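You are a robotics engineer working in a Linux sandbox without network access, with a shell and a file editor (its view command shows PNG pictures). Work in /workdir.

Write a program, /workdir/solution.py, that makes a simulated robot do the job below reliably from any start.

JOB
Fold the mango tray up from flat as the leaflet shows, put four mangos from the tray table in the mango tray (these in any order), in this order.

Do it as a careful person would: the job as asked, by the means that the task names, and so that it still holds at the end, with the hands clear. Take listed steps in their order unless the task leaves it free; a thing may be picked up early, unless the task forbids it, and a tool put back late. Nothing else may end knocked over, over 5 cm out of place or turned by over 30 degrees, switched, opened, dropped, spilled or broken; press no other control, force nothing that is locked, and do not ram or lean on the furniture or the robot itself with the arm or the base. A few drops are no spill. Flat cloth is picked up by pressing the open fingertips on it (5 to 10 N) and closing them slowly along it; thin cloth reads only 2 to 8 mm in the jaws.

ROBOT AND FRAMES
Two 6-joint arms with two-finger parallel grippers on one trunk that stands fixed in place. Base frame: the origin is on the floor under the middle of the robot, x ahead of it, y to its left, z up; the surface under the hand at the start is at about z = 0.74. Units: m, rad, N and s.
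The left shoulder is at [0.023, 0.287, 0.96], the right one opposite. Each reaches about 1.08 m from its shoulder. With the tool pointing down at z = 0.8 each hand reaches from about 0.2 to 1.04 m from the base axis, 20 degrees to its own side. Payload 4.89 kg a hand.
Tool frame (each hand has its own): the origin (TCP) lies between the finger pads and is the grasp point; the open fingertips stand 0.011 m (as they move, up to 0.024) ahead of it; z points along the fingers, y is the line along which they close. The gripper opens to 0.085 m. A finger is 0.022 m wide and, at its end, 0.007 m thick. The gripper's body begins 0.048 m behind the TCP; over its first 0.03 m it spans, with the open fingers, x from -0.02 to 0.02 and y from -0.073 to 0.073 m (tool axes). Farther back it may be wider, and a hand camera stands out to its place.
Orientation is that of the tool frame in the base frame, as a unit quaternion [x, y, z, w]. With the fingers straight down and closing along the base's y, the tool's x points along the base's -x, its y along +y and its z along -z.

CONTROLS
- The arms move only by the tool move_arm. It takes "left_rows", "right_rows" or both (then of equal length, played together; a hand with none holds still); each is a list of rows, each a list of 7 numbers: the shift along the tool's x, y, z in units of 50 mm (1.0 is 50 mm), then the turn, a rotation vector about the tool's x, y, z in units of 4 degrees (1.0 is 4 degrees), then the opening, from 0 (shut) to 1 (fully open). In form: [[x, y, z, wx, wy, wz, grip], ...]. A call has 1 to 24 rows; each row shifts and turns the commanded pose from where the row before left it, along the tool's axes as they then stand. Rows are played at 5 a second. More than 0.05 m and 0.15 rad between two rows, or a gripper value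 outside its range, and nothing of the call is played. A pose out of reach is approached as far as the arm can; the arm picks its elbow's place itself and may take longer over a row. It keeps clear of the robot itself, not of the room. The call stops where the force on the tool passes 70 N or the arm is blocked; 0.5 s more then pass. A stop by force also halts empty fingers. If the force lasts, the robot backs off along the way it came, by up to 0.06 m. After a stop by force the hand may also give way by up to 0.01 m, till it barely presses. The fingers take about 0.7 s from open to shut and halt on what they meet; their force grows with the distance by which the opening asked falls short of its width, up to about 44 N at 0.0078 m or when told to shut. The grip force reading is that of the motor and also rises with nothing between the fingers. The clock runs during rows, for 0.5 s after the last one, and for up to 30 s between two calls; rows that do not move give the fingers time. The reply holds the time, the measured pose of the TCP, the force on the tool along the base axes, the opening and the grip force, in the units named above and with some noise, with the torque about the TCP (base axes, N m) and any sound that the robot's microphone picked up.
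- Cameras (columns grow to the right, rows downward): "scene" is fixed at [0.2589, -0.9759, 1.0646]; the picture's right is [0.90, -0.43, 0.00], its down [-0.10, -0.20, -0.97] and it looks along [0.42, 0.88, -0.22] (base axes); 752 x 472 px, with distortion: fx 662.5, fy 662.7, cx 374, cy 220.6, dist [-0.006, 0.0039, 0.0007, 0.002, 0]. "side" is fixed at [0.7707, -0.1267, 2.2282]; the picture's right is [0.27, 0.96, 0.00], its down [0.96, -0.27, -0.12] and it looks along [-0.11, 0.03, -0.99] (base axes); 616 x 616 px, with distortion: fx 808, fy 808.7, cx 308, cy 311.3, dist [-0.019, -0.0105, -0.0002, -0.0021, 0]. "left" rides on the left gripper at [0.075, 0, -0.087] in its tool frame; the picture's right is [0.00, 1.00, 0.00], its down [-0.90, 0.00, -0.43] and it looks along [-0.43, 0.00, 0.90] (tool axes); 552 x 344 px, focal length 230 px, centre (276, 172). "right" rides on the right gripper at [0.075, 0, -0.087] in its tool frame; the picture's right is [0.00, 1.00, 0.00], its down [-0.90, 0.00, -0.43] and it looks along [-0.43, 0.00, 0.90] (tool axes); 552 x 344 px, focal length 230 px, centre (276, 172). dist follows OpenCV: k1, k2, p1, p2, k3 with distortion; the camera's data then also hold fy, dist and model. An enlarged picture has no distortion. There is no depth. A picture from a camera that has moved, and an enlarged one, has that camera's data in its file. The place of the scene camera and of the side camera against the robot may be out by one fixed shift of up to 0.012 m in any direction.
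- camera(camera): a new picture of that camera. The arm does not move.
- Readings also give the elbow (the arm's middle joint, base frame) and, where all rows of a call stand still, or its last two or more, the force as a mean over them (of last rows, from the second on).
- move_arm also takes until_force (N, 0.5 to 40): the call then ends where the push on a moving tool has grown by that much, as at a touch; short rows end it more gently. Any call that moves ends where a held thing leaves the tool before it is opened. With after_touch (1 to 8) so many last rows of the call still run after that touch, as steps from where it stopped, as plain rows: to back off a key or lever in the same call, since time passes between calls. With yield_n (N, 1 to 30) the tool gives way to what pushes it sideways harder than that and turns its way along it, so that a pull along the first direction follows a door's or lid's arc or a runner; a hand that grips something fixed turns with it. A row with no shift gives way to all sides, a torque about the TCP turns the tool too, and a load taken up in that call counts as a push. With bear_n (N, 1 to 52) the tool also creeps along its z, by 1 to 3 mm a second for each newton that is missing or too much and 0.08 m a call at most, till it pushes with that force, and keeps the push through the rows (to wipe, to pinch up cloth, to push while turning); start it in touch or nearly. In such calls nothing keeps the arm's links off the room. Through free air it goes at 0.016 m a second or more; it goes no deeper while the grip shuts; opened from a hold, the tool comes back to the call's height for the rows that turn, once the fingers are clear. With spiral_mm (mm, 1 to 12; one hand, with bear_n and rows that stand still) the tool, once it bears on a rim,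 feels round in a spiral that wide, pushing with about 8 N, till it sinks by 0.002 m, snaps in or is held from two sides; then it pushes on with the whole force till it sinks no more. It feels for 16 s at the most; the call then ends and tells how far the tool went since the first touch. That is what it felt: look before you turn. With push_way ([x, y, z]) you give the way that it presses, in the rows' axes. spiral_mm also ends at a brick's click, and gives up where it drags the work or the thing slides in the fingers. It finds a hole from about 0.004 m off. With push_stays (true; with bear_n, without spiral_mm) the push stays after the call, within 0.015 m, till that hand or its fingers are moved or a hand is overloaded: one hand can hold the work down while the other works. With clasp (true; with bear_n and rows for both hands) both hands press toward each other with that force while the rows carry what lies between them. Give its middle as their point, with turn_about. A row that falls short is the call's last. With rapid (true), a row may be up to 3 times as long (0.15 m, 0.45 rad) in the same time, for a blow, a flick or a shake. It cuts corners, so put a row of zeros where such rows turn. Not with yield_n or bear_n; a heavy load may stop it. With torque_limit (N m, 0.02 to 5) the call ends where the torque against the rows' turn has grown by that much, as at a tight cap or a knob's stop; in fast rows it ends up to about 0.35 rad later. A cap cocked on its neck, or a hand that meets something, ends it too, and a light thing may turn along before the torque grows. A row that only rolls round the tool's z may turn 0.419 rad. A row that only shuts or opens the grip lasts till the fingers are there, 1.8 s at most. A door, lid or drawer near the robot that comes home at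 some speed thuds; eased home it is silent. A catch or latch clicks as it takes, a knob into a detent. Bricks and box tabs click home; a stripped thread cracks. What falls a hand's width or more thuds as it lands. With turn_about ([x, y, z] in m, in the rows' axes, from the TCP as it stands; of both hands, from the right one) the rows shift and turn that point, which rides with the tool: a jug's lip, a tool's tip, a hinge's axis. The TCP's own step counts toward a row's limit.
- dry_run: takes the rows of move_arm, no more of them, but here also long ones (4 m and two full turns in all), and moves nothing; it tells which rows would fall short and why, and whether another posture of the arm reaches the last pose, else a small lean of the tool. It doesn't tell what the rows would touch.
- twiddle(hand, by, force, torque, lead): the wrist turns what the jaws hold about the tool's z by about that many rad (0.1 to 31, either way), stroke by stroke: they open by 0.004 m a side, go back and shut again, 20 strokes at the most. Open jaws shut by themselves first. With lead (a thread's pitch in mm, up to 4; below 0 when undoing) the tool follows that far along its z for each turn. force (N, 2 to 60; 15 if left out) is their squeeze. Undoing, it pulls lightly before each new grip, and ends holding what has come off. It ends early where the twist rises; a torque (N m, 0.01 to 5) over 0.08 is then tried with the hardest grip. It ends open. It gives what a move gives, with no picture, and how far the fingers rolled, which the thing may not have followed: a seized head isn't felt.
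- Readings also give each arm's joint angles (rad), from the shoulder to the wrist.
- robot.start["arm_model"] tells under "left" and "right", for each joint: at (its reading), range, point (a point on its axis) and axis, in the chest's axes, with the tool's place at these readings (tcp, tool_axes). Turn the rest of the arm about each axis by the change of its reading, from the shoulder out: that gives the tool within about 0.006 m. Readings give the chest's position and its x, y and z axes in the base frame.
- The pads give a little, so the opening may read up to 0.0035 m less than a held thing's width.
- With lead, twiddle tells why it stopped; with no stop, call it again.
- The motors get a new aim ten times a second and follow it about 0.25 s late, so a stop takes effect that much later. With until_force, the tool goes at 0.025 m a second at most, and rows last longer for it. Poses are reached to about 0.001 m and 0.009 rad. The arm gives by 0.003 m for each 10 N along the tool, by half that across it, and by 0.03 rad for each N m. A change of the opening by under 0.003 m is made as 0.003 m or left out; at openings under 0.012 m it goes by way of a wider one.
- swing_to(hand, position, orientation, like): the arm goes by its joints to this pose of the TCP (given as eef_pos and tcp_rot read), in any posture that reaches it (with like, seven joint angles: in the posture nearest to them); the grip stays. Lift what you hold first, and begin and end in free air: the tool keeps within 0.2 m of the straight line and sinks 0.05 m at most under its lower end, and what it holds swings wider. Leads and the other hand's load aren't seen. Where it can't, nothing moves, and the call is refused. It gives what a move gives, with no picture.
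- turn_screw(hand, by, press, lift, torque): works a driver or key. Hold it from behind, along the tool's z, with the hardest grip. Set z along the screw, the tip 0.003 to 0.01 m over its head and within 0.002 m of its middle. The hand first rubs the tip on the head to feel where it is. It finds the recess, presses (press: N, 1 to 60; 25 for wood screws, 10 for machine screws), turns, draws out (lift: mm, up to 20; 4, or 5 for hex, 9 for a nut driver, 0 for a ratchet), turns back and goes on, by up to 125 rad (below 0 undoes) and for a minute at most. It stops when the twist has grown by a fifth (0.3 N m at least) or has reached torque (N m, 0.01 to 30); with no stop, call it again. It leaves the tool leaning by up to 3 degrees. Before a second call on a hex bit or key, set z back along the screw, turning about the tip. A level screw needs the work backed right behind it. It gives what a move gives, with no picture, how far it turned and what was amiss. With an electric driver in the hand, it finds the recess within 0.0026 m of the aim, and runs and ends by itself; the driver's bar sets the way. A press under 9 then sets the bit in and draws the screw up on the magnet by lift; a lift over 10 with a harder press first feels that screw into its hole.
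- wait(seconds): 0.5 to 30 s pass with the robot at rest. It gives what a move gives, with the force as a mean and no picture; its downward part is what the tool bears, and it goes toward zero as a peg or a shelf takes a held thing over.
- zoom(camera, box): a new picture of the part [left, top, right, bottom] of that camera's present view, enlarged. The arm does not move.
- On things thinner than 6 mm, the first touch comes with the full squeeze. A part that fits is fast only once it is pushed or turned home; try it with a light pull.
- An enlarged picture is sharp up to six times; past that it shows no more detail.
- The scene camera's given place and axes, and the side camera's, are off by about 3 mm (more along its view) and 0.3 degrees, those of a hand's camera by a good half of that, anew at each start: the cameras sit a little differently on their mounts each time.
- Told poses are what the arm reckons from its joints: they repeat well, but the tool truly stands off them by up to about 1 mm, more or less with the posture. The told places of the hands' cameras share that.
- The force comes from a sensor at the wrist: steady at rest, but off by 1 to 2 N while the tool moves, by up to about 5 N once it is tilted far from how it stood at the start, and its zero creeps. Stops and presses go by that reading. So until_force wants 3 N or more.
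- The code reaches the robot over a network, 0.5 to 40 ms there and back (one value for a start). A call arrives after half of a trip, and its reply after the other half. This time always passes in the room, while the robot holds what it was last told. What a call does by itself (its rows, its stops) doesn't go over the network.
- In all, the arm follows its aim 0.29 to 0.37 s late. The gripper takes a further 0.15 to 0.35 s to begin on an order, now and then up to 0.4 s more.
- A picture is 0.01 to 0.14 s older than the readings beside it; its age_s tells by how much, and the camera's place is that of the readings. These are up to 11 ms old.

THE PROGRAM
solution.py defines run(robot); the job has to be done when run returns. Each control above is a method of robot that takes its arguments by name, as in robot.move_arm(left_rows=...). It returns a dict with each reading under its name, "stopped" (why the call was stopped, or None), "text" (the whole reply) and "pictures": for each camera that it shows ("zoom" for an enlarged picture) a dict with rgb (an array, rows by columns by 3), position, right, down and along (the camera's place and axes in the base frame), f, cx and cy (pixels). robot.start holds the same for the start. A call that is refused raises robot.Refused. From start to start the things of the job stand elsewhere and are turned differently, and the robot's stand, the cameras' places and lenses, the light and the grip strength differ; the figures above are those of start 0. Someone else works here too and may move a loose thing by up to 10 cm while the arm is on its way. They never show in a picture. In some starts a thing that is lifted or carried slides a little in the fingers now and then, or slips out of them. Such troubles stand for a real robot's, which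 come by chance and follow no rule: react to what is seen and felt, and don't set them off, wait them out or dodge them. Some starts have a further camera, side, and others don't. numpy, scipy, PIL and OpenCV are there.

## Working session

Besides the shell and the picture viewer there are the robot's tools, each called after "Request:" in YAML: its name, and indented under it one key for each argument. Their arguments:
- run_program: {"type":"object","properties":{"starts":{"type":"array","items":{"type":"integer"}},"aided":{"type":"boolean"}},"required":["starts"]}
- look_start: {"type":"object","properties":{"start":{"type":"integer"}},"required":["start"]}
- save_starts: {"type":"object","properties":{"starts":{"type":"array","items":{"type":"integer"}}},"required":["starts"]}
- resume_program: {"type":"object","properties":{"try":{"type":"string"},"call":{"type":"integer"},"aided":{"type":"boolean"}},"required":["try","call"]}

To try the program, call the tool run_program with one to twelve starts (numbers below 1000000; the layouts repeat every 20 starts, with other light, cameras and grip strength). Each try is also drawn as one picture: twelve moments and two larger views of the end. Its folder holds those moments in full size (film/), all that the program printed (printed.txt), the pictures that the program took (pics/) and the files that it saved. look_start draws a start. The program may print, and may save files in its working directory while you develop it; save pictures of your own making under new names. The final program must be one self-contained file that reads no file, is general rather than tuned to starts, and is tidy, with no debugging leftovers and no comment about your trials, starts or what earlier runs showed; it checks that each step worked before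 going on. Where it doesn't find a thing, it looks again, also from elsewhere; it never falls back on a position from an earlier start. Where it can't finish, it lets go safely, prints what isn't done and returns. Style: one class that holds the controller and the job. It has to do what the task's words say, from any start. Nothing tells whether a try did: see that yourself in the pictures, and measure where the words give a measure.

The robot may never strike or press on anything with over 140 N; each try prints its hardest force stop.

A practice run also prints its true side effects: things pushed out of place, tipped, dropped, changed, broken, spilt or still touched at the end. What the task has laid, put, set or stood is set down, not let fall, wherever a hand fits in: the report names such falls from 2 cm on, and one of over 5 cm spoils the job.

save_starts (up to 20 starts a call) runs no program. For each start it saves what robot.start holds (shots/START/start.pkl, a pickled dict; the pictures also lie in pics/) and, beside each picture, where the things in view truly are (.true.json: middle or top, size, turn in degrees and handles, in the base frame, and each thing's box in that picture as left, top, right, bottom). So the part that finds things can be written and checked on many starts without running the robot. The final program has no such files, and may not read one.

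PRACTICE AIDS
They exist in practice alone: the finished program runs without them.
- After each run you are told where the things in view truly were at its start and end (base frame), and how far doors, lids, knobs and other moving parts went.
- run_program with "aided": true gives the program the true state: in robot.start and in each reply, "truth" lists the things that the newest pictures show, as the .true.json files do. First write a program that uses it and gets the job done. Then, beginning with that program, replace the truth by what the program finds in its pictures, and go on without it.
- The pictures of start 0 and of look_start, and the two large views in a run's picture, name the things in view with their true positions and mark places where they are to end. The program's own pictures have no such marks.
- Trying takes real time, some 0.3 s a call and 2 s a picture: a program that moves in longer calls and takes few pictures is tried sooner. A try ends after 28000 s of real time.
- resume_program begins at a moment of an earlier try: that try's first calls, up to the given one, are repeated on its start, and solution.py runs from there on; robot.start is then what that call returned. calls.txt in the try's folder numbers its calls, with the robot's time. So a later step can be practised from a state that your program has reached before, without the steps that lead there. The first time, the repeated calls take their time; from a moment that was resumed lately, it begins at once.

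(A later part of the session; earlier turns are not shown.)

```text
start 2234: the program ran to its end; ended at 470 s after 292 calls; force stops 0; side effects: none; picture: runs/060_start2234/film.png
truly, at the start (base frame, m): mango tray middle [0.6, 0.027, 0.741], turned -84.0 degrees; mango middle [0.454, 0.426, 0.765], turned 23.0 degrees; mango tray inside top [0.604, 0.028, 0.743], turned -84.0 degrees; mango middle [0.601, -0.351, 0.765], turned 23.0 degrees; mango middle [0.447, -0.307, 0.765], turned -4.0 degrees; mango middle [0.697, 0.3, 0.765], turned -10.0 degrees; mango tray left inner wall middle [0.574, 0.284, 0.741], turned to 0.0 degrees (shut 90.0, open 0.0); mango tray left wall top middle [0.578, 0.247, 0.741], turned to 0.0 degrees (shut 90.0, open 0.0); mango tray left outer wall middle [0.581, 0.209, 0.741], turned to 0.0 degrees (shut 90.0, open 0.0); mango tray left front ear middle [0.473, 0.195, 0.741], turned to 0.0 degrees (shut 90.0, open 0.0); mango tray left back ear middle [0.691, 0.217, 0.741], turned to 0.0 degrees (shut 90.0, open 0.0); mango tray right front ear middle [0.508, -0.163, 0.741], turned to 0.0 degrees (shut 90.0, open 0.0); mango tray right inner wall middle [0.625, -0.23, 0.741], turned to 0.0 degrees (shut 90.0, open 0.0); mango tray right wall top middle [0.622, -0.192, 0.741], turned to 0.0 degrees (shut 90.0, open 0.0); mango tray right outer wall middle [0.618, -0.155, 0.741], turned to 0.0 degrees (shut 90.0, open 0.0); mango tray front wall middle [0.489, 0.016, 0.741], turned to 0.0 degrees (shut 90.0, open 0.0)
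truly, at the end (base frame, m): mango tray middle [0.604, 0.03, 0.741], turned -84.0 degrees; mango middle [0.589, 0.138, 0.769], turned 7.0 degrees; mango tray inside top [0.608, 0.031, 0.743], turned -84.0 degrees; mango middle [0.608, -0.019, 0.769], turned 4.0 degrees; mango middle [0.61, -0.079, 0.769], turned 5.0 degrees; mango middle [0.597, 0.057, 0.768], turned 7.0 degrees; mango tray left wall top middle [0.59, 0.175, 0.811], turned to 87.3 degrees (shut 90.0, open 0.0); mango tray right wall top middle [0.618, -0.114, 0.811], turned to 90.3 degrees (shut 90.0, open 0.0); mango tray left inner wall middle [0.59, 0.171, 0.777], turned to 92.1 degrees (shut 90.0, open 0.0); mango tray left outer wall middle [0.589, 0.178, 0.776], turned to 89.6 degrees (shut 90.0, open 0.0); mango tray right front ear middle [0.576, -0.118, 0.775], turned to 89.6 degrees (shut 90.0, open 0.0); mango tray left front ear middle [0.548, 0.171, 0.775], turned to 89.6 degrees (shut 90.0, open 0.0); mango tray right inner wall middle [0.617, -0.11, 0.776], turned to 89.1 degrees (shut 90.0, open 0.0); mango tray right outer wall middle [0.618, -0.117, 0.776], turned to 89.6 degrees (shut 90.0, open 0.0); mango tray left back ear middle [0.631, 0.179, 0.775], turned to 89.6 degrees (shut 90.0, open 0.0); mango tray right back ear middle [0.66, -0.11, 0.775], turned to 89.6 degrees (shut 90.0, open 0.0)
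truly, parts that move: mango tray left inner wall turns from 90 (shut) to 0 (open) degrees: 0 at the start, 0 to 125.2 on the way, 92.1 at the end; mango tray left wall top turns from 90 (shut) to 0 (open) degrees: 0 at the start, -0.4 to 89 on the way, 87.3 at the end; mango tray left outer wall turns from 90 (shut) to 0 (open) degrees: 0 at the start, 0 to 90.4 on the way, 89.6 at the end; mango tray left front ear turns from 90 (shut) to 0 (open) degrees: 0 at the start, -75.3 to 90 on the way, 89.6 at the end; mango tray left back ear turns from 90 (shut) to 0 (open) degrees: 0 at the start, -78.4 to 90 on the way, 89.6 at the end; mango tray right front ear turns from 90 (shut) to 0 (open) degrees: 0 at the start, -75.3 to 90 on the way, 89.6 at the end; mango tray right inner wall turns from 90 (shut) to 0 (open) degrees: 0 at the start, 0 to 139 on the way, 89.1 at the end; mango tray right wall top turns from 90 (shut) to 0 (open) degrees: 0 at the start, -0.3 to 91.3 on the way, 90.3 at the end
The tray is folded and holds four mangos.
```

```bash
cd /workdir; md5sum solution.py dev/job.py dev/job_v6.py; ls runs/060_start2089 runs/060_start2089/pics | head -120; cat runs/060_start2089/printed.txt
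```

```text
a6958abbdfff71de06e0398281838eab  solution.py
a6958abbdfff71de06e0398281838eab  dev/job.py
a6958abbdfff71de06e0398281838eab  dev/job_v6.py
runs/060_start2089:
calls.txt
film
film.png
pics
printed.txt
solution.py

runs/060_start2089/pics:
000_left.json
000_left.png
000_right.json
000_right.png
000_scene.json
000_scene.png
000_side.json
000_side.png
002_left.json
002_left.png
003_right.json
003_right.png
006_left.json
006_left.png
007_right.json
007_right.png
033_left.json
033_left.png
034_right.json
034_right.png
037_left.json
037_left.png
038_right.json
038_right.png
060_left.json
060_left.png
061_right.json
061_right.png
064_right.json
064_right.png
066_left.json
066_left.png
067_right.json
067_right.png
070_right.json
070_right.png
072_left.json
072_left.png
073_right.json
073_right.png
076_right.json
076_right.png
078_left.json
078_left.png
079_right.json
079_right.png
082_right.json
082_right.png
084_left.json
084_left.png
085_right.json
085_right.png
088_left.json
088_left.png
089_right.json
089_right.png
107_left.json
107_left.png
108_right.json
108_right.png
111_left.json
111_left.png
112_right.json
112_right.png
136_left.json
136_left.png
137_right.json
137_right.png
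140_left.json
140_left.png
141_right.json
141_right.png
188_left.json
188_left.png
189_right.json
189_right.png
191_left.json
191_left.png
192_right.json
192_right.png
231_left.json
231_left.png
232_right.json
232_right.png
234_left.json
234_left.png
235_right.json
235_right.png
238_left.json
238_left.png
246_left.json
246_left.png
247_right.json
247_right.png
255_left.json
255_left.png
256_right.json
256_right.png
259_right.json
259_right.png
267_left.json
267_left.png
268_right.json
268_right.png
275_left.json
275_left.png
276_right.json
276_right.png
279_left.json
279_left.png
287_left.json
Folding the right ears: a mango is not where it was.
Folding the right ears: a mango is not where it was.
Folding the right ears: a mango is not where it was.
Folding the right ears: a mango is not where it was.
The tray is folded and holds four mangos.
```

```bash
cd /workdir; sed -n 1,520p dev/job.py
```

```text
"""Fold the flat mango tray up and lay four mangos in it.

Tray axes: the origin is on the table under the middle of the floor, x runs across the
tray away from the robot, y along it to the left, z up. "side" (+1 back, -1 front) names
a long wall and "end" (+1 left, -1 right) an end wall. Lengths are in m, angles in degrees.
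"""
import cv2
import numpy as np
from scipy.optimize import minimize
from scipy.spatial.transform import Rotation

X, Y, Z = np.eye(3)
DOWN = np.diag([-1.0, 1.0, -1.0])
HAND = {1: "left", -1: "right"}

# The blank, measured between its creases.
CARD = 0.003
WALL_X, WALL_HEIGHT = 0.0765, 0.0685
EAR_Y = 0.1448
EAR_OUTLINE = ((0.003, 0), (0.0667, 0), (0.063, 0.048), (0.0505, 0.072), (0.004, 0.072))
END_Y, FLAP_TIP = 0.1474, 0.2905
END_PANELS = ((0.0696, 0.077, 0.077), (0.0065, 0.074, 0.0735), (0.067, 0.0735, 0.0705))
END_MIDDLE, INSIDE_Y = 0.1442, 0.139

# The mangos.
MANGOS = 4
MANGO_RADIUS, MANGO_CORE, MANGO_Z = 0.03, 0.028, 0.026
NET_AREA = 0.005
LOOSE_GAP, HOLD_GAP, HELD_WIDTH = 0.0625, 0.0505, 0.054
SLOT, SLANT = 0.083, 20.0

# The hands.
FULL_GAP = 0.085
FINGER_HALF, FINGER_THICK = 0.011, 0.007
TIP_AHEAD = ((0, 0.021, 0.043, 0.064, 0.075, 0.085), (0.0236, 0.0239, 0.022, 0.0179, 0.0148, 0.0109))
STIFFNESS = 2800.0
HOVER, CARRY = 0.095, 0.11
PIN_Y, PIN_LEAN = 0.035, 26.0
TRIES = 5

# The arms: shoulder to wrist when stretched, and the offsets of the three wrist joints.
ARM_LENGTH, WRIST_ASIDE, WRIST_AHEAD, WRIST_BEHIND = 0.817, 0.127, 0.1, 0.242

# The inner fingertip's path at an end wall as (y, z, lean, gap, tilt). The shut fingers go under the
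# flap and raise it. Then the jaws fork it: the inner finger rolls the inner wall over and down, while
# the outer one keeps the outer wall upright. The tilt brings the palm's edge over the wall's top.
RAISE_PATH = ((0.296, 0.008, 14, 0, 0), (0.277, 0.026, 22, 0, 0), (0.246, 0.026, 36, 0, 0), (0.229, 0.05, 38, 0, 0),
              (0.212, 0.07, 38, 0, 0))
ROLL_PATH = ((0.194, 0.083, 40, 0.072, 0), (0.163, 0.095, 42, 0.072, 0), (0.124, 0.1, 42, 0.07, 0),
             (0.105, 0.0925, 32, 0.061, 0), (0.1004, 0.078, 20, 0.056, 8), (0.1013, 0.063, 10, 0.05, 16),
             (0.1062, 0.0485, 0, 0.044, 24), (0.1157, 0.034, 0, 0.0345, 24), (0.118, 0.02, 0, 0.032, 24))


class MangoTrayJob:
    """A step that goes wrong raises RuntimeError; the hands then withdraw, look and try again."""

    def __init__(self, robot):
        self.robot = robot
        self.readings = robot.start
        self.aim = {hand: (*self.measured(hand), 1.0) for hand in HAND.values()}
        self.zero = {}
        self.clicks = {1: 0, -1: 0}
        self.end_in_work = 1
        self.holder = self.carrier = None
        self.origin, self.yaw = np.array([0.6, 0.0, 0.74]), 0.0
        self.table_felt = False
        self.shape = {("wall", side): 0 for side in HAND}
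        self.shape.update({("ear", side, end): 0 for side in HAND for end in HAND})
        self.shape.update({("end", end): (0, 0, 0) for end in HAND})
        self.views = []

    # ------------------------------------------------------------------ frames and poses

    @staticmethod
    def turn(axis, degrees):
        return Rotation.from_rotvec(axis * np.radians(degrees)).as_matrix()

    @staticmethod
    def polar(radius, degrees):
        return radius * np.cos(np.radians(degrees)), radius * np.sin(np.radians(degrees))

    @property
    def axes(self):
        return self.turn(Z, self.yaw)

    def in_tray(self, points):
        return (points - self.origin) @ self.axes

    def pose(self, x, y, z, lean=0.0, gap=0.0, roll=0.0, tilt=0.0):
        """Tool pose with the fingertips' middle at a tray point.

        At roll 0 the jaws close along y, the camera is on the robot's side, and lean tips
        the gripper's body toward +y, tilt toward +x. Roll turns all that about the vertical.
        """
        tool = self.turn(Z, self.yaw + roll) @ self.turn(X, -lean) @ self.turn(Y, tilt) @ DOWN
        tips = self.origin + self.axes @ np.array([x, y, z])
        return tips - tool[:, 2] * np.interp(gap, *TIP_AHEAD), tool, gap / FULL_GAP

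    def measured(self, hand):
        return (np.array(self.readings[f"{hand}_eef_pos"]),
                Rotation.from_quat(self.readings[f"{hand}_tcp_rot"]).as_matrix())

    def gap(self, hand):
        return self.readings[f"{hand}_finger_gap"]

    def tips(self, hand):
        position, tool = self.measured(hand)
        return self.in_tray(position + tool[:, 2] * np.interp(self.gap(hand), *TIP_AHEAD))

    def force(self, hand):
        """Force on the tool in tray axes, counted from the last tare."""
        return (np.array(self.readings[f"{hand}_contact_force"]) - self.zero.get(hand, 0.0)) @ self.axes

    def tare(self, *hands):
        for hand in hands:
            self.zero[hand] = np.array(self.readings[f"{hand}_contact_force"])

    def shifted(self, hand, shift=(0, 0, 0), gap=None):
        position, tool, grip = self.aim[hand]
        return position + self.axes @ np.asarray(shift, float), tool, grip if gap is None else gap / FULL_GAP

    def slack(self, hand, pose):
        """How much farther the arm could stretch in a pose."""
        position, tool, _ = pose
        shoulder = np.add(self.robot.start["chest position"], self.robot.start["arm_model"][hand]["point"][0])
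        wrist = position - tool[:, 2] * WRIST_BEHIND - shoulder
        aside = np.arcsin(min(1.0, WRIST_ASIDE / np.hypot(*wrist[:2])))
        heading = np.arctan2(wrist[1], wrist[0]) + np.sign(shoulder[1]) * aside
        ahead = np.array([np.cos(heading), np.sin(heading), 0.0])
        pitch = np.arctan2(tool[:, 2] @ ahead, -tool[2, 2])
        out, up = wrist @ ahead - WRIST_AHEAD * np.cos(pitch), wrist[2] - WRIST_AHEAD * np.sin(pitch)
        return ARM_LENGTH - np.hypot(out, up)

    def within_reach(self, hand, pose):
        """The pose, tipped about the fingertips toward the shoulder as far as the arm's length demands."""
        position, tool, grip = pose
        ahead = np.interp(grip * FULL_GAP, *TIP_AHEAD)
        tips = position + tool[:, 2] * ahead
        axis = np.cross(tips - self.robot.start["arm_model"][hand]["point"][0], Z)
        for angle in range(1, 36):
            if self.slack(hand, pose) > 0.01:
                break
            tipped = self.turn(axis / np.linalg.norm(axis), angle) @ tool
            pose = (tips - tipped[:, 2] * ahead, tipped, grip)
        return pose

    # ------------------------------------------------------------------ motion

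    def listen(self, reply):
        for line in reply.get("text", "").splitlines():
            if line.startswith("heard"):
                self.clicks[self.end_in_work] += line.count("click")
        return reply

    def resync(self):
        self.aim = {hand: (*self.measured(hand), aim[2]) for hand, aim in self.aim.items()}

    def rows(self, hand, path, step):
        rows = []
        for pose in path:
            target, goal_tool, grip = self.within_reach(hand, pose)
            position, tool, _ = self.aim[hand]
            shift, twist = target - position, Rotation.from_matrix(tool.T @ goal_tool).as_rotvec()
            count = max(1, int(np.ceil(max(np.linalg.norm(shift) / step, np.linalg.norm(twist) / 0.145))))
            for _ in range(count):
                row = (*(tool.T @ shift / count / 0.05), *(np.degrees(twist / count) / 4), np.clip(grip, 0, 1))
                rows.append([float(value) for value in row])
                tool = tool @ Rotation.from_rotvec(twist / count).as_matrix()
            self.aim[hand] = (target, goal_tool, grip)
        return rows

    def attempt(self, paths, step=0.048, guard=None, rest=0):
        """Run the hands through their poses. Returns why the robot stopped early, or None."""
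        rows = {hand: self.rows(hand, path, step) for hand, path in paths.items()}
        count = max(map(len, rows.values())) + rest
        for own in rows.values():
            own += [[0.0] * 6 + own[-1][6:]] * (count - len(own))
        options = {"until_force": guard} if guard else {}
        for first in range(0, count, 24):
            batch = {f"{hand}_rows": own[first:first + 24] for hand, own in rows.items()}
            try:
                self.readings = self.listen(self.robot.move_arm(**batch, **options))
                stopped = self.readings["stopped"]
            except self.robot.Refused as refusal:
                stopped = str(refusal)
            if stopped:
                self.resync()
                return stopped
        return None

    def move(self, paths, **options):
        stopped = self.attempt(paths, **options)
        if stopped:
            raise RuntimeError(stopped)

    def travel(self, paths):
        """Move through free air, come to rest and make sure that the hands got there."""
        self.move(paths, rest=1)
        for hand in paths:
            position, tool = self.measured(hand)
            miss = np.linalg.norm(position - self.aim[hand][0])
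            self.aim[hand] = (position, tool, self.aim[hand][2])
            if miss > 0.015:
                raise RuntimeError(f"the {hand} hand fell short of its aim")

    def grip(self, hand, gap):
        return self.attempt({hand: [self.shifted(hand, gap=gap)]}, rest=2)

    def press(self, wanted, rounds=5, tolerance=2.0):
        """Shift the aims till the tools bear the wanted forces; None leaves an axis alone."""
        for _ in range(rounds):
            paths = {}
            for hand, goal in wanted.items():
                missing = np.nan_to_num(np.array(goal, float) - self.force(hand))
                if np.linalg.norm(missing) > tolerance:
                    paths[hand] = [self.shifted(hand, -0.85 * missing / STIFFNESS)]
            if not paths:
                return
            self.move(paths, step=0.004)

    def withdraw(self):
        """Let go of the card and lift the hands straight up, last the one that pins the floor."""
        for hand in sorted(HAND.values(), key=lambda hand: hand == self.holder):
            if 0.002 < self.gap(hand) < 0.04:
                self.grip(hand, 0.045)
            self.lift(hand, 0.15)
        self.holder = None

    def lift(self, hand, height):
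        for _ in range(3):
            position, tool = self.measured(hand)
            rise = height - self.tips(hand)[2]
            if rise > 0.02:
                self.attempt({hand: [(position + Z * part, tool, self.aim[hand][2]) for part in (0.003, rise)]})

    # ------------------------------------------------------------------ pictures

    def view(self, picture):
        """Sort a picture's pixels. "card" runs from +1 on green card to -1 on bare table."""
        rgb = cv2.GaussianBlur(picture["rgb"].astype(np.float32) / 255, (0, 0), 0.8)
        hue, colour, light = cv2.split(cv2.cvtColor(rgb, cv2.COLOR_RGB2HSV))
        greenness = (rgb[..., 1] - rgb[..., 0]) / (rgb[..., 1] + rgb[..., 0] + 0.01)
        brown = (hue > 15) & (hue < 47) & (colour > 0.26) & (light > 0.2)
        wood_hue, wood_colour, wood_light, wood_green = (
            [np.median(plane[brown]) for plane in (hue, colour, light, greenness)]
            if brown.sum() > 500 else (33, 0.4, 0.6, -0.1))
        vivid = colour > np.where(light > 0.95, 0.85 * wood_colour, 0.42)
        yellow = (hue > wood_hue + 13) & (hue < 85) & vivid & (light > 0.15)
        net = cv2.morphologyEx(yellow.astype(np.uint8), cv2.MORPH_CLOSE, np.ones((7, 7)))
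        net = cv2.morphologyEx(net, cv2.MORPH_OPEN, np.ones((5, 5)))
        card = np.clip((greenness - wood_green - 0.13) / 0.09, -1, 1)
        green = (card > 0) & (hue < 175) & (colour > 0.2) & (light > 0.08)
        wood = (card <= 0) & (hue > 12) & (hue < 100) & (colour > 0.66 * wood_colour) & (light > 0.33 * wood_light)
        card = (card * ((green | wood) & (net == 0))).astype(np.float32)
        view = {"eye": np.array(picture["position"]), "net": net, "card": card,
                "axes": np.array([picture["right"], picture["down"], picture["along"]]),
                "f": picture["f"], "centre": np.array([picture["cx"], picture["cy"]]) - 0.5}
        for finger in self.fingers():
            if np.all((finger - view["eye"]) @ view["axes"][2] > 0.02):
                cv2.fillConvexPoly(card, cv2.convexHull(np.rint(self.project(view, finger)).astype(np.int32)), 0)
        return view

    def fingers(self):
        """The corners of a box round each finger pad."""
        for hand in HAND.values():
            position, tool = self.measured(hand)
            half, ahead = self.gap(hand) / 2, np.interp(self.gap(hand), *TIP_AHEAD)
            for side in HAND:
                corners = [(x, side * y, z) for x in (-0.013, 0.013) for y in (half - 0.002, half + 0.01)
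                           for z in (ahead + 0.002, ahead - 0.045)]
                yield position + np.array(corners) @ tool.T

    def look(self, *hands):
        self.views = [self.view(self.listen(self.robot.camera(camera=hand))["pictures"][hand])
                      for hand in hands or HAND.values()]

    @staticmethod
    def project(view, points):
        local = (points - view["eye"]) @ view["axes"].T
        return view["centre"] + view["f"] * local[..., :2] / np.maximum(local[..., 2:], 0.01)

    def card_at(self, view, points):
        column, row = np.moveaxis(np.rint(self.project(view, points)).astype(int) + 1, -1, 0)
        padded = np.pad(view["card"], 1)
        return padded[np.clip(row, 0, padded.shape[0] - 1), np.clip(column, 0, padded.shape[1] - 1)]

    # ------------------------------------------------------------------ finding the tray

    def panels(self, shape):
        """Outlines of the tray's panels in tray axes, for given crease angles."""
        middle = Z * CARD / 2
        outlines = [[middle + X * x * WALL_X + Y * y * END_Y for x, y in ((1, 1), (1, -1), (-1, -1), (-1, 1))]]
        for side in HAND:
            cos, sin = self.polar(1, shape["wall", side])
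            foot, up, inward = middle + X * side * WALL_X, X * side * cos + Z * sin, Z * cos - X * side * sin
            outlines.append([foot + up * h * WALL_HEIGHT + Y * y * EAR_Y
                             for h, y in ((0, 1), (1, 1), (1, -1), (0, -1))])
            for end in HAND:
                cos, sin = self.polar(1, shape["ear", side, end])
                outlines.append([foot + Y * end * (EAR_Y + r * cos) + inward * r * sin + up * h
                                 for h, r in EAR_OUTLINE])
        for end in HAND:
            near = middle + Y * end * END_Y
            for (length, wide, narrow), angle in zip(END_PANELS, np.cumsum(shape["end", end])):
                out, up = self.polar(length, angle)
                far = near + Y * end * out + Z * up
                outlines.append([near - X * wide, near + X * wide, far + X * narrow, far - X * narrow])
                near = far
        return [np.array(outline) for outline in outlines]

    def faces(self, view, shape):
        """The panels' faces that are turned toward a camera."""
        eye, faces = self.in_tray(view["eye"]), []
        for outline in self.panels(shape):
            normal = np.cross(outline[1] - outline[0], outline[2] - outline[1])
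            normal *= np.sign(normal @ (eye - outline[0])) / np.linalg.norm(normal)
            faces.append(outline + normal * CARD / 2)
        return faces

    def silhouette(self, view, faces, origin, yaw):
        """The share of each pixel that the tray covers."""
        height, width = view["card"].shape
        mask, axes = np.zeros((2 * height, 2 * width), np.uint8), self.turn(Z, yaw)
        for face in faces:
            corners = 2 * self.project(view, origin + face @ axes.T) + 0.5
            cv2.fillConvexPoly(mask, np.rint(16 * corners).astype(np.int32), 255, shift=4)
        return cv2.resize(mask, (width, height), interpolation=cv2.INTER_AREA).astype(np.float32) / 255

    def agreement(self, faces, origin, yaw):
        """Green covered less table covered, if the tray stood there."""
        return sum(float(np.vdot(self.silhouette(view, own, origin, yaw), view["card"]))
                   for view, own in zip(self.views, faces))

    def fit_tray(self):
        """Refine the tray's place. Returns whether it then matches the pictures."""
        faces = [self.faces(view, self.shape) for view in self.views]
        for reach in (0.012, 0.003):
            axes = self.axes

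            def place(change):
                return self.origin + axes[:, :2] @ change[:2], self.yaw + 250 * change[2]

            simplex = np.vstack([np.zeros(3), reach * np.eye(3)])
            best = minimize(lambda change: -self.agreement(faces, *place(change)), np.zeros(3), method="Nelder-Mead",
                            options={"initial_simplex": simplex, "xatol": 3e-4, "fatol": np.inf, "maxfev": 120})
            self.origin, self.yaw = place(best.x)
        return self.misfit(faces) < 0.2

    def score(self, shape):
        return self.agreement([self.faces(view, shape) for view in self.views], self.origin, self.yaw)

    def fit_walls(self):
        """Measure the long walls that stand while no end wall holds them. Returns whether there are any."""
        free = [side for side in HAND if any(self.shape["ear", side, end] for end in HAND)
                and not any(map(self.is_rolled, HAND))]
        for side in free:
            self.shape["wall", side] = max(range(60, 91, 2),
                                           key=lambda angle: self.score({**self.shape, ("wall", side): angle}))
        return bool(free)

    def is_rolled(self, end):
        return self.shape["end", end][0] == 90

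    def misfit(self, faces):
        """The share of wrong pixels in bands just inside and just outside the tray's outline."""
        right = wrong = 0
        for view, own in zip(self.views, faces):
            mask = (self.silhouette(view, own, self.origin, self.yaw) > 0.5).astype(np.uint8)
            depth = cv2.distanceTransform(mask, cv2.DIST_L2, 3) - cv2.distanceTransform(1 - mask, cv2.DIST_L2, 3)
            height = view["eye"][2] - self.origin[2]
            beyond = np.abs(depth) * height / view["f"] - (0.003 + 0.01 * height)
            votes = (np.sign(depth) * view["card"])[(beyond > 0) & (beyond < 0.012)]
            right, wrong = right + (votes > 0.5).sum(), wrong + (votes < -0.5).sum()
        return 2 * wrong / (right + wrong) if right > 1000 else 1.0

    def search_tray(self, reach, swing):
        """Try a grid of places and turns round the present estimate and refine the best."""
        points = []
        for outline in self.panels(self.shape):
            first, second = outline[1] - outline[0], outline[-1] - outline[0]
            shares = [(np.arange(count) + 0.5) / count
                      for count in (round(np.linalg.norm(edge) / 0.022) for edge in (first, second))]
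            points += [outline[0] + a * first + b * second for a in shares[0] for b in shares[1]]
        steps = np.arange(-reach, reach + 0.001, 0.015)
        origins = self.origin + np.array([(x, y, 0) for x in steps for y in steps])
        yaws = self.yaw + np.arange(-swing, swing + 1, 6)
        scores = [sum(self.card_at(view, origins[:, None] + np.array(points) @ self.turn(Z, yaw).T).sum(axis=1)
                      for view in self.views) for yaw in yaws]
        turn, place = np.unravel_index(np.argmax(scores), np.shape(scores))
        self.origin, self.yaw = origins[place], yaws[turn]
        return self.fit_tray()

    def overview(self, x, y, spread=0.2):
        """Look down with both hands, from either side of a place on the table."""
        self.attempt({hand: [(np.array([np.clip(x, 0.38, 0.74), y + end * spread, self.origin[2] + 0.32]), DOWN, 0.0)]
                      for end, hand in HAND.items()}, rest=1)
        self.resync()
        self.look()

    def survey(self, stages=({},), spread=0.2):
        """Find the tray from above. Returns which of the given stages it has reached.

        Where the pictures hardly tell, as with an ear seen on its edge, the last stage is taken.
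        """
        origin, yaw = self.origin, self.yaw
        for dx, dy in ((0, 0), (-0.12, 0.08), (0.12, -0.08)):
            self.overview(origin[0] - 0.04 + dx, origin[1] + dy, spread)
            for reach in (0, 0.15, 0.33):
                self.origin, self.yaw = origin, yaw
                if reach:
                    self.search_tray(reach, 48)
                start, fits = (self.origin, self.yaw), []
                for stage, angles in enumerate(stages):
                    self.origin, self.yaw = start
                    self.shape.update(angles)
                    matches = self.fit_tray()
                    if self.fit_walls():
                        matches = self.fit_tray()
                    if matches:
                        score = self.score(self.shape) + 150 * (stage == len(stages) - 1)
                        fits.append((score, stage, self.origin, self.yaw, dict(self.shape)))
                if fits:
                    _, stage, self.origin, self.yaw, self.shape = max(fits)
                    return stage
        self.origin, self.yaw = origin, yaw
        raise RuntimeError("the tray is not to be seen")

    def confirm_tray(self):
        """Look once more from close by, in case the tray has been moved."""
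        origin, yaw = self.origin, self.yaw
        self.look()
        if not self.fit_tray() or np.linalg.norm(self.origin - origin) > 0.01 or abs(self.yaw - yaw) > 3:
            self.origin, self.yaw = origin, yaw
            raise RuntimeError("the tray is not where it was")

    # ------------------------------------------------------------------ finding mangos

    def split(self, points, areas):
        """Cut a patch of touching nets into one piece for each. In the tray they lie side by side along y."""
        pieces = max(1, int(areas.sum() / NET_AREA + 0.45))
        along = Y if self.is_inside(points.mean(axis=0)) else np.linalg.eigh(np.cov(points.T, aweights=areas))[1][:, -1]
        order = np.argsort(points @ along)
        piece = np.minimum(np.cumsum(areas[order]) / areas.sum() * pieces, pieces - 0.5).astype(int)
        return [order[piece == index] for index in range(pieces)]

    def mangos_in(self, view):
        """Mangos by their yellow nets: place and heading in tray axes, and how much is seen."""
        count, labels = cv2.connectedComponents(view["net"])
        found = []
        for label in range(1, count):
            pixels = np.argwhere(labels == label)[:, ::-1]
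            rays = np.column_stack([(pixels - view["centre"]) / view["f"], np.ones(len(pixels))]) @ view["axes"]
            if len(pixels) < 60 or rays[:, 2].max() > -0.1:
                continue
            depths = (self.origin[2] + MANGO_Z - view["eye"][2]) / rays[:, 2]
            areas = (depths / view["f"]) ** 2 / np.linalg.norm(rays, axis=1)
            points = self.in_tray(view["eye"] + rays * depths[:, None])
            for own in self.split(points, areas):
                centre = np.average(points[own], axis=0, weights=areas[own])
                sight = centre - self.in_tray(view["eye"])
                across = points[own] - np.outer(points[own] @ sight, sight) / (sight @ sight)
                axis = np.linalg.eigh(np.cov(across.T, aweights=areas[own]))[1][:, -1]
                axis = axis - sight * axis[2] / sight[2]
                heading = (np.degrees(np.arctan2(axis[1], axis[0])) + self.yaw + 90) % 180 - 90 - self.yaw
                if areas[own].sum() > 0.25 * NET_AREA and np.linalg.norm(centre) < 0.7:
                    found.append({"at": centre[:2], "heading": heading, "seen": areas[own].sum() / NET_AREA,
                                  "range": np.linalg.norm(sight)})
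        return found

    def mangos(self):
        """Each mango in the latest pictures once, from the view that shows it best."""
        found = []
        sightings = [mango for view in self.views for mango in self.mangos_in(view)]
        for mango in sorted(sightings, key=lambda mango: mango["range"] + max(0, 0.8 - mango["seen"])):
            if all(np.linalg.norm(mango["at"] - other["at"]) > 0.042 for other in found):
                found.append(mango)
        return found

    @staticmethod
    def is_inside(at):
        return abs(at[0]) < WALL_X and abs(at[1]) < INSIDE_Y

    def is_packed(self, mango):
        return self.is_inside(mango["at"]) and abs(mango["heading"]) < 40

    def core(self, at, heading):
        """Points along a mango's axis; its body lies within MANGO_RADIUS of them."""
        return at + np.outer(np.linspace(-1, 1, 5), self.polar(MANGO_CORE, heading))

    # ------------------------------------------------------------------ handling mangos

    def detour(self, start, goal, height, **options):
        """A path between tray points that keeps on the robot's side of the leaflet."""
        ahead = np.array(self.polar(1, -self.yaw))
        corners = [point - ahead * max(0.0, point @ ahead - 0.07) for point in (np.asarray(start), np.asarray(goal))]
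        return [self.pose(*point, height, **options)
                for point, corner in ((corners[0], start), (corners[1], goal))
                if np.linalg.norm(point - corner) > 0.03 and np.linalg.norm(np.subtract(goal, start)) > 0.15]

    def room_beside(self, mango, side):
        """How much more room than an upright open jaw needs there is on one side of a mango."""
        spots = self.core(mango["at"], mango["heading"])[1:4] + self.polar(side * 0.04, mango["heading"] + 90)
        beyond = np.abs(spots) - (WALL_X, END_Y)
        from_walls = np.linalg.norm(np.maximum(beyond, 0), axis=1) - np.minimum(beyond.max(axis=1), 0)
        from_mangos = [np.linalg.norm(spots[:, None] - self.core(other["at"], other["heading"]), axis=2).min()
                       for other in self.mangos() if np.linalg.norm(other["at"] - mango["at"]) > 0.02]
        return min(from_walls.min() - 0.035, min(from_mangos, default=1) - MANGO_RADIUS - 0.015)

    def ease_wall_off(self, hand, mango, side):
        """Reach over a mango with shut fingers and push the tray's wall a finger's breadth away from it."""
        near, far = (mango["at"] + self.polar(side * reach, mango["heading"] + 90) for reach in (0.0, 0.045))
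        over, low, pushed = (self.pose(*at, z, -side * SLANT, 0.0, mango["heading"])
                             for at, z in ((near, 0.12), (near, 0.062), (far, 0.062)))
        self.move({hand: [over]}, rest=4)
        self.move({hand: [low]}, guard=6)
        self.attempt({hand: [pushed]}, guard=12)
        self.move({hand: [low, over]})

    def surround(self, hand, mango):
        """Lower the open jaws round a mango, leaning away from whatever crowds it on one side."""
```

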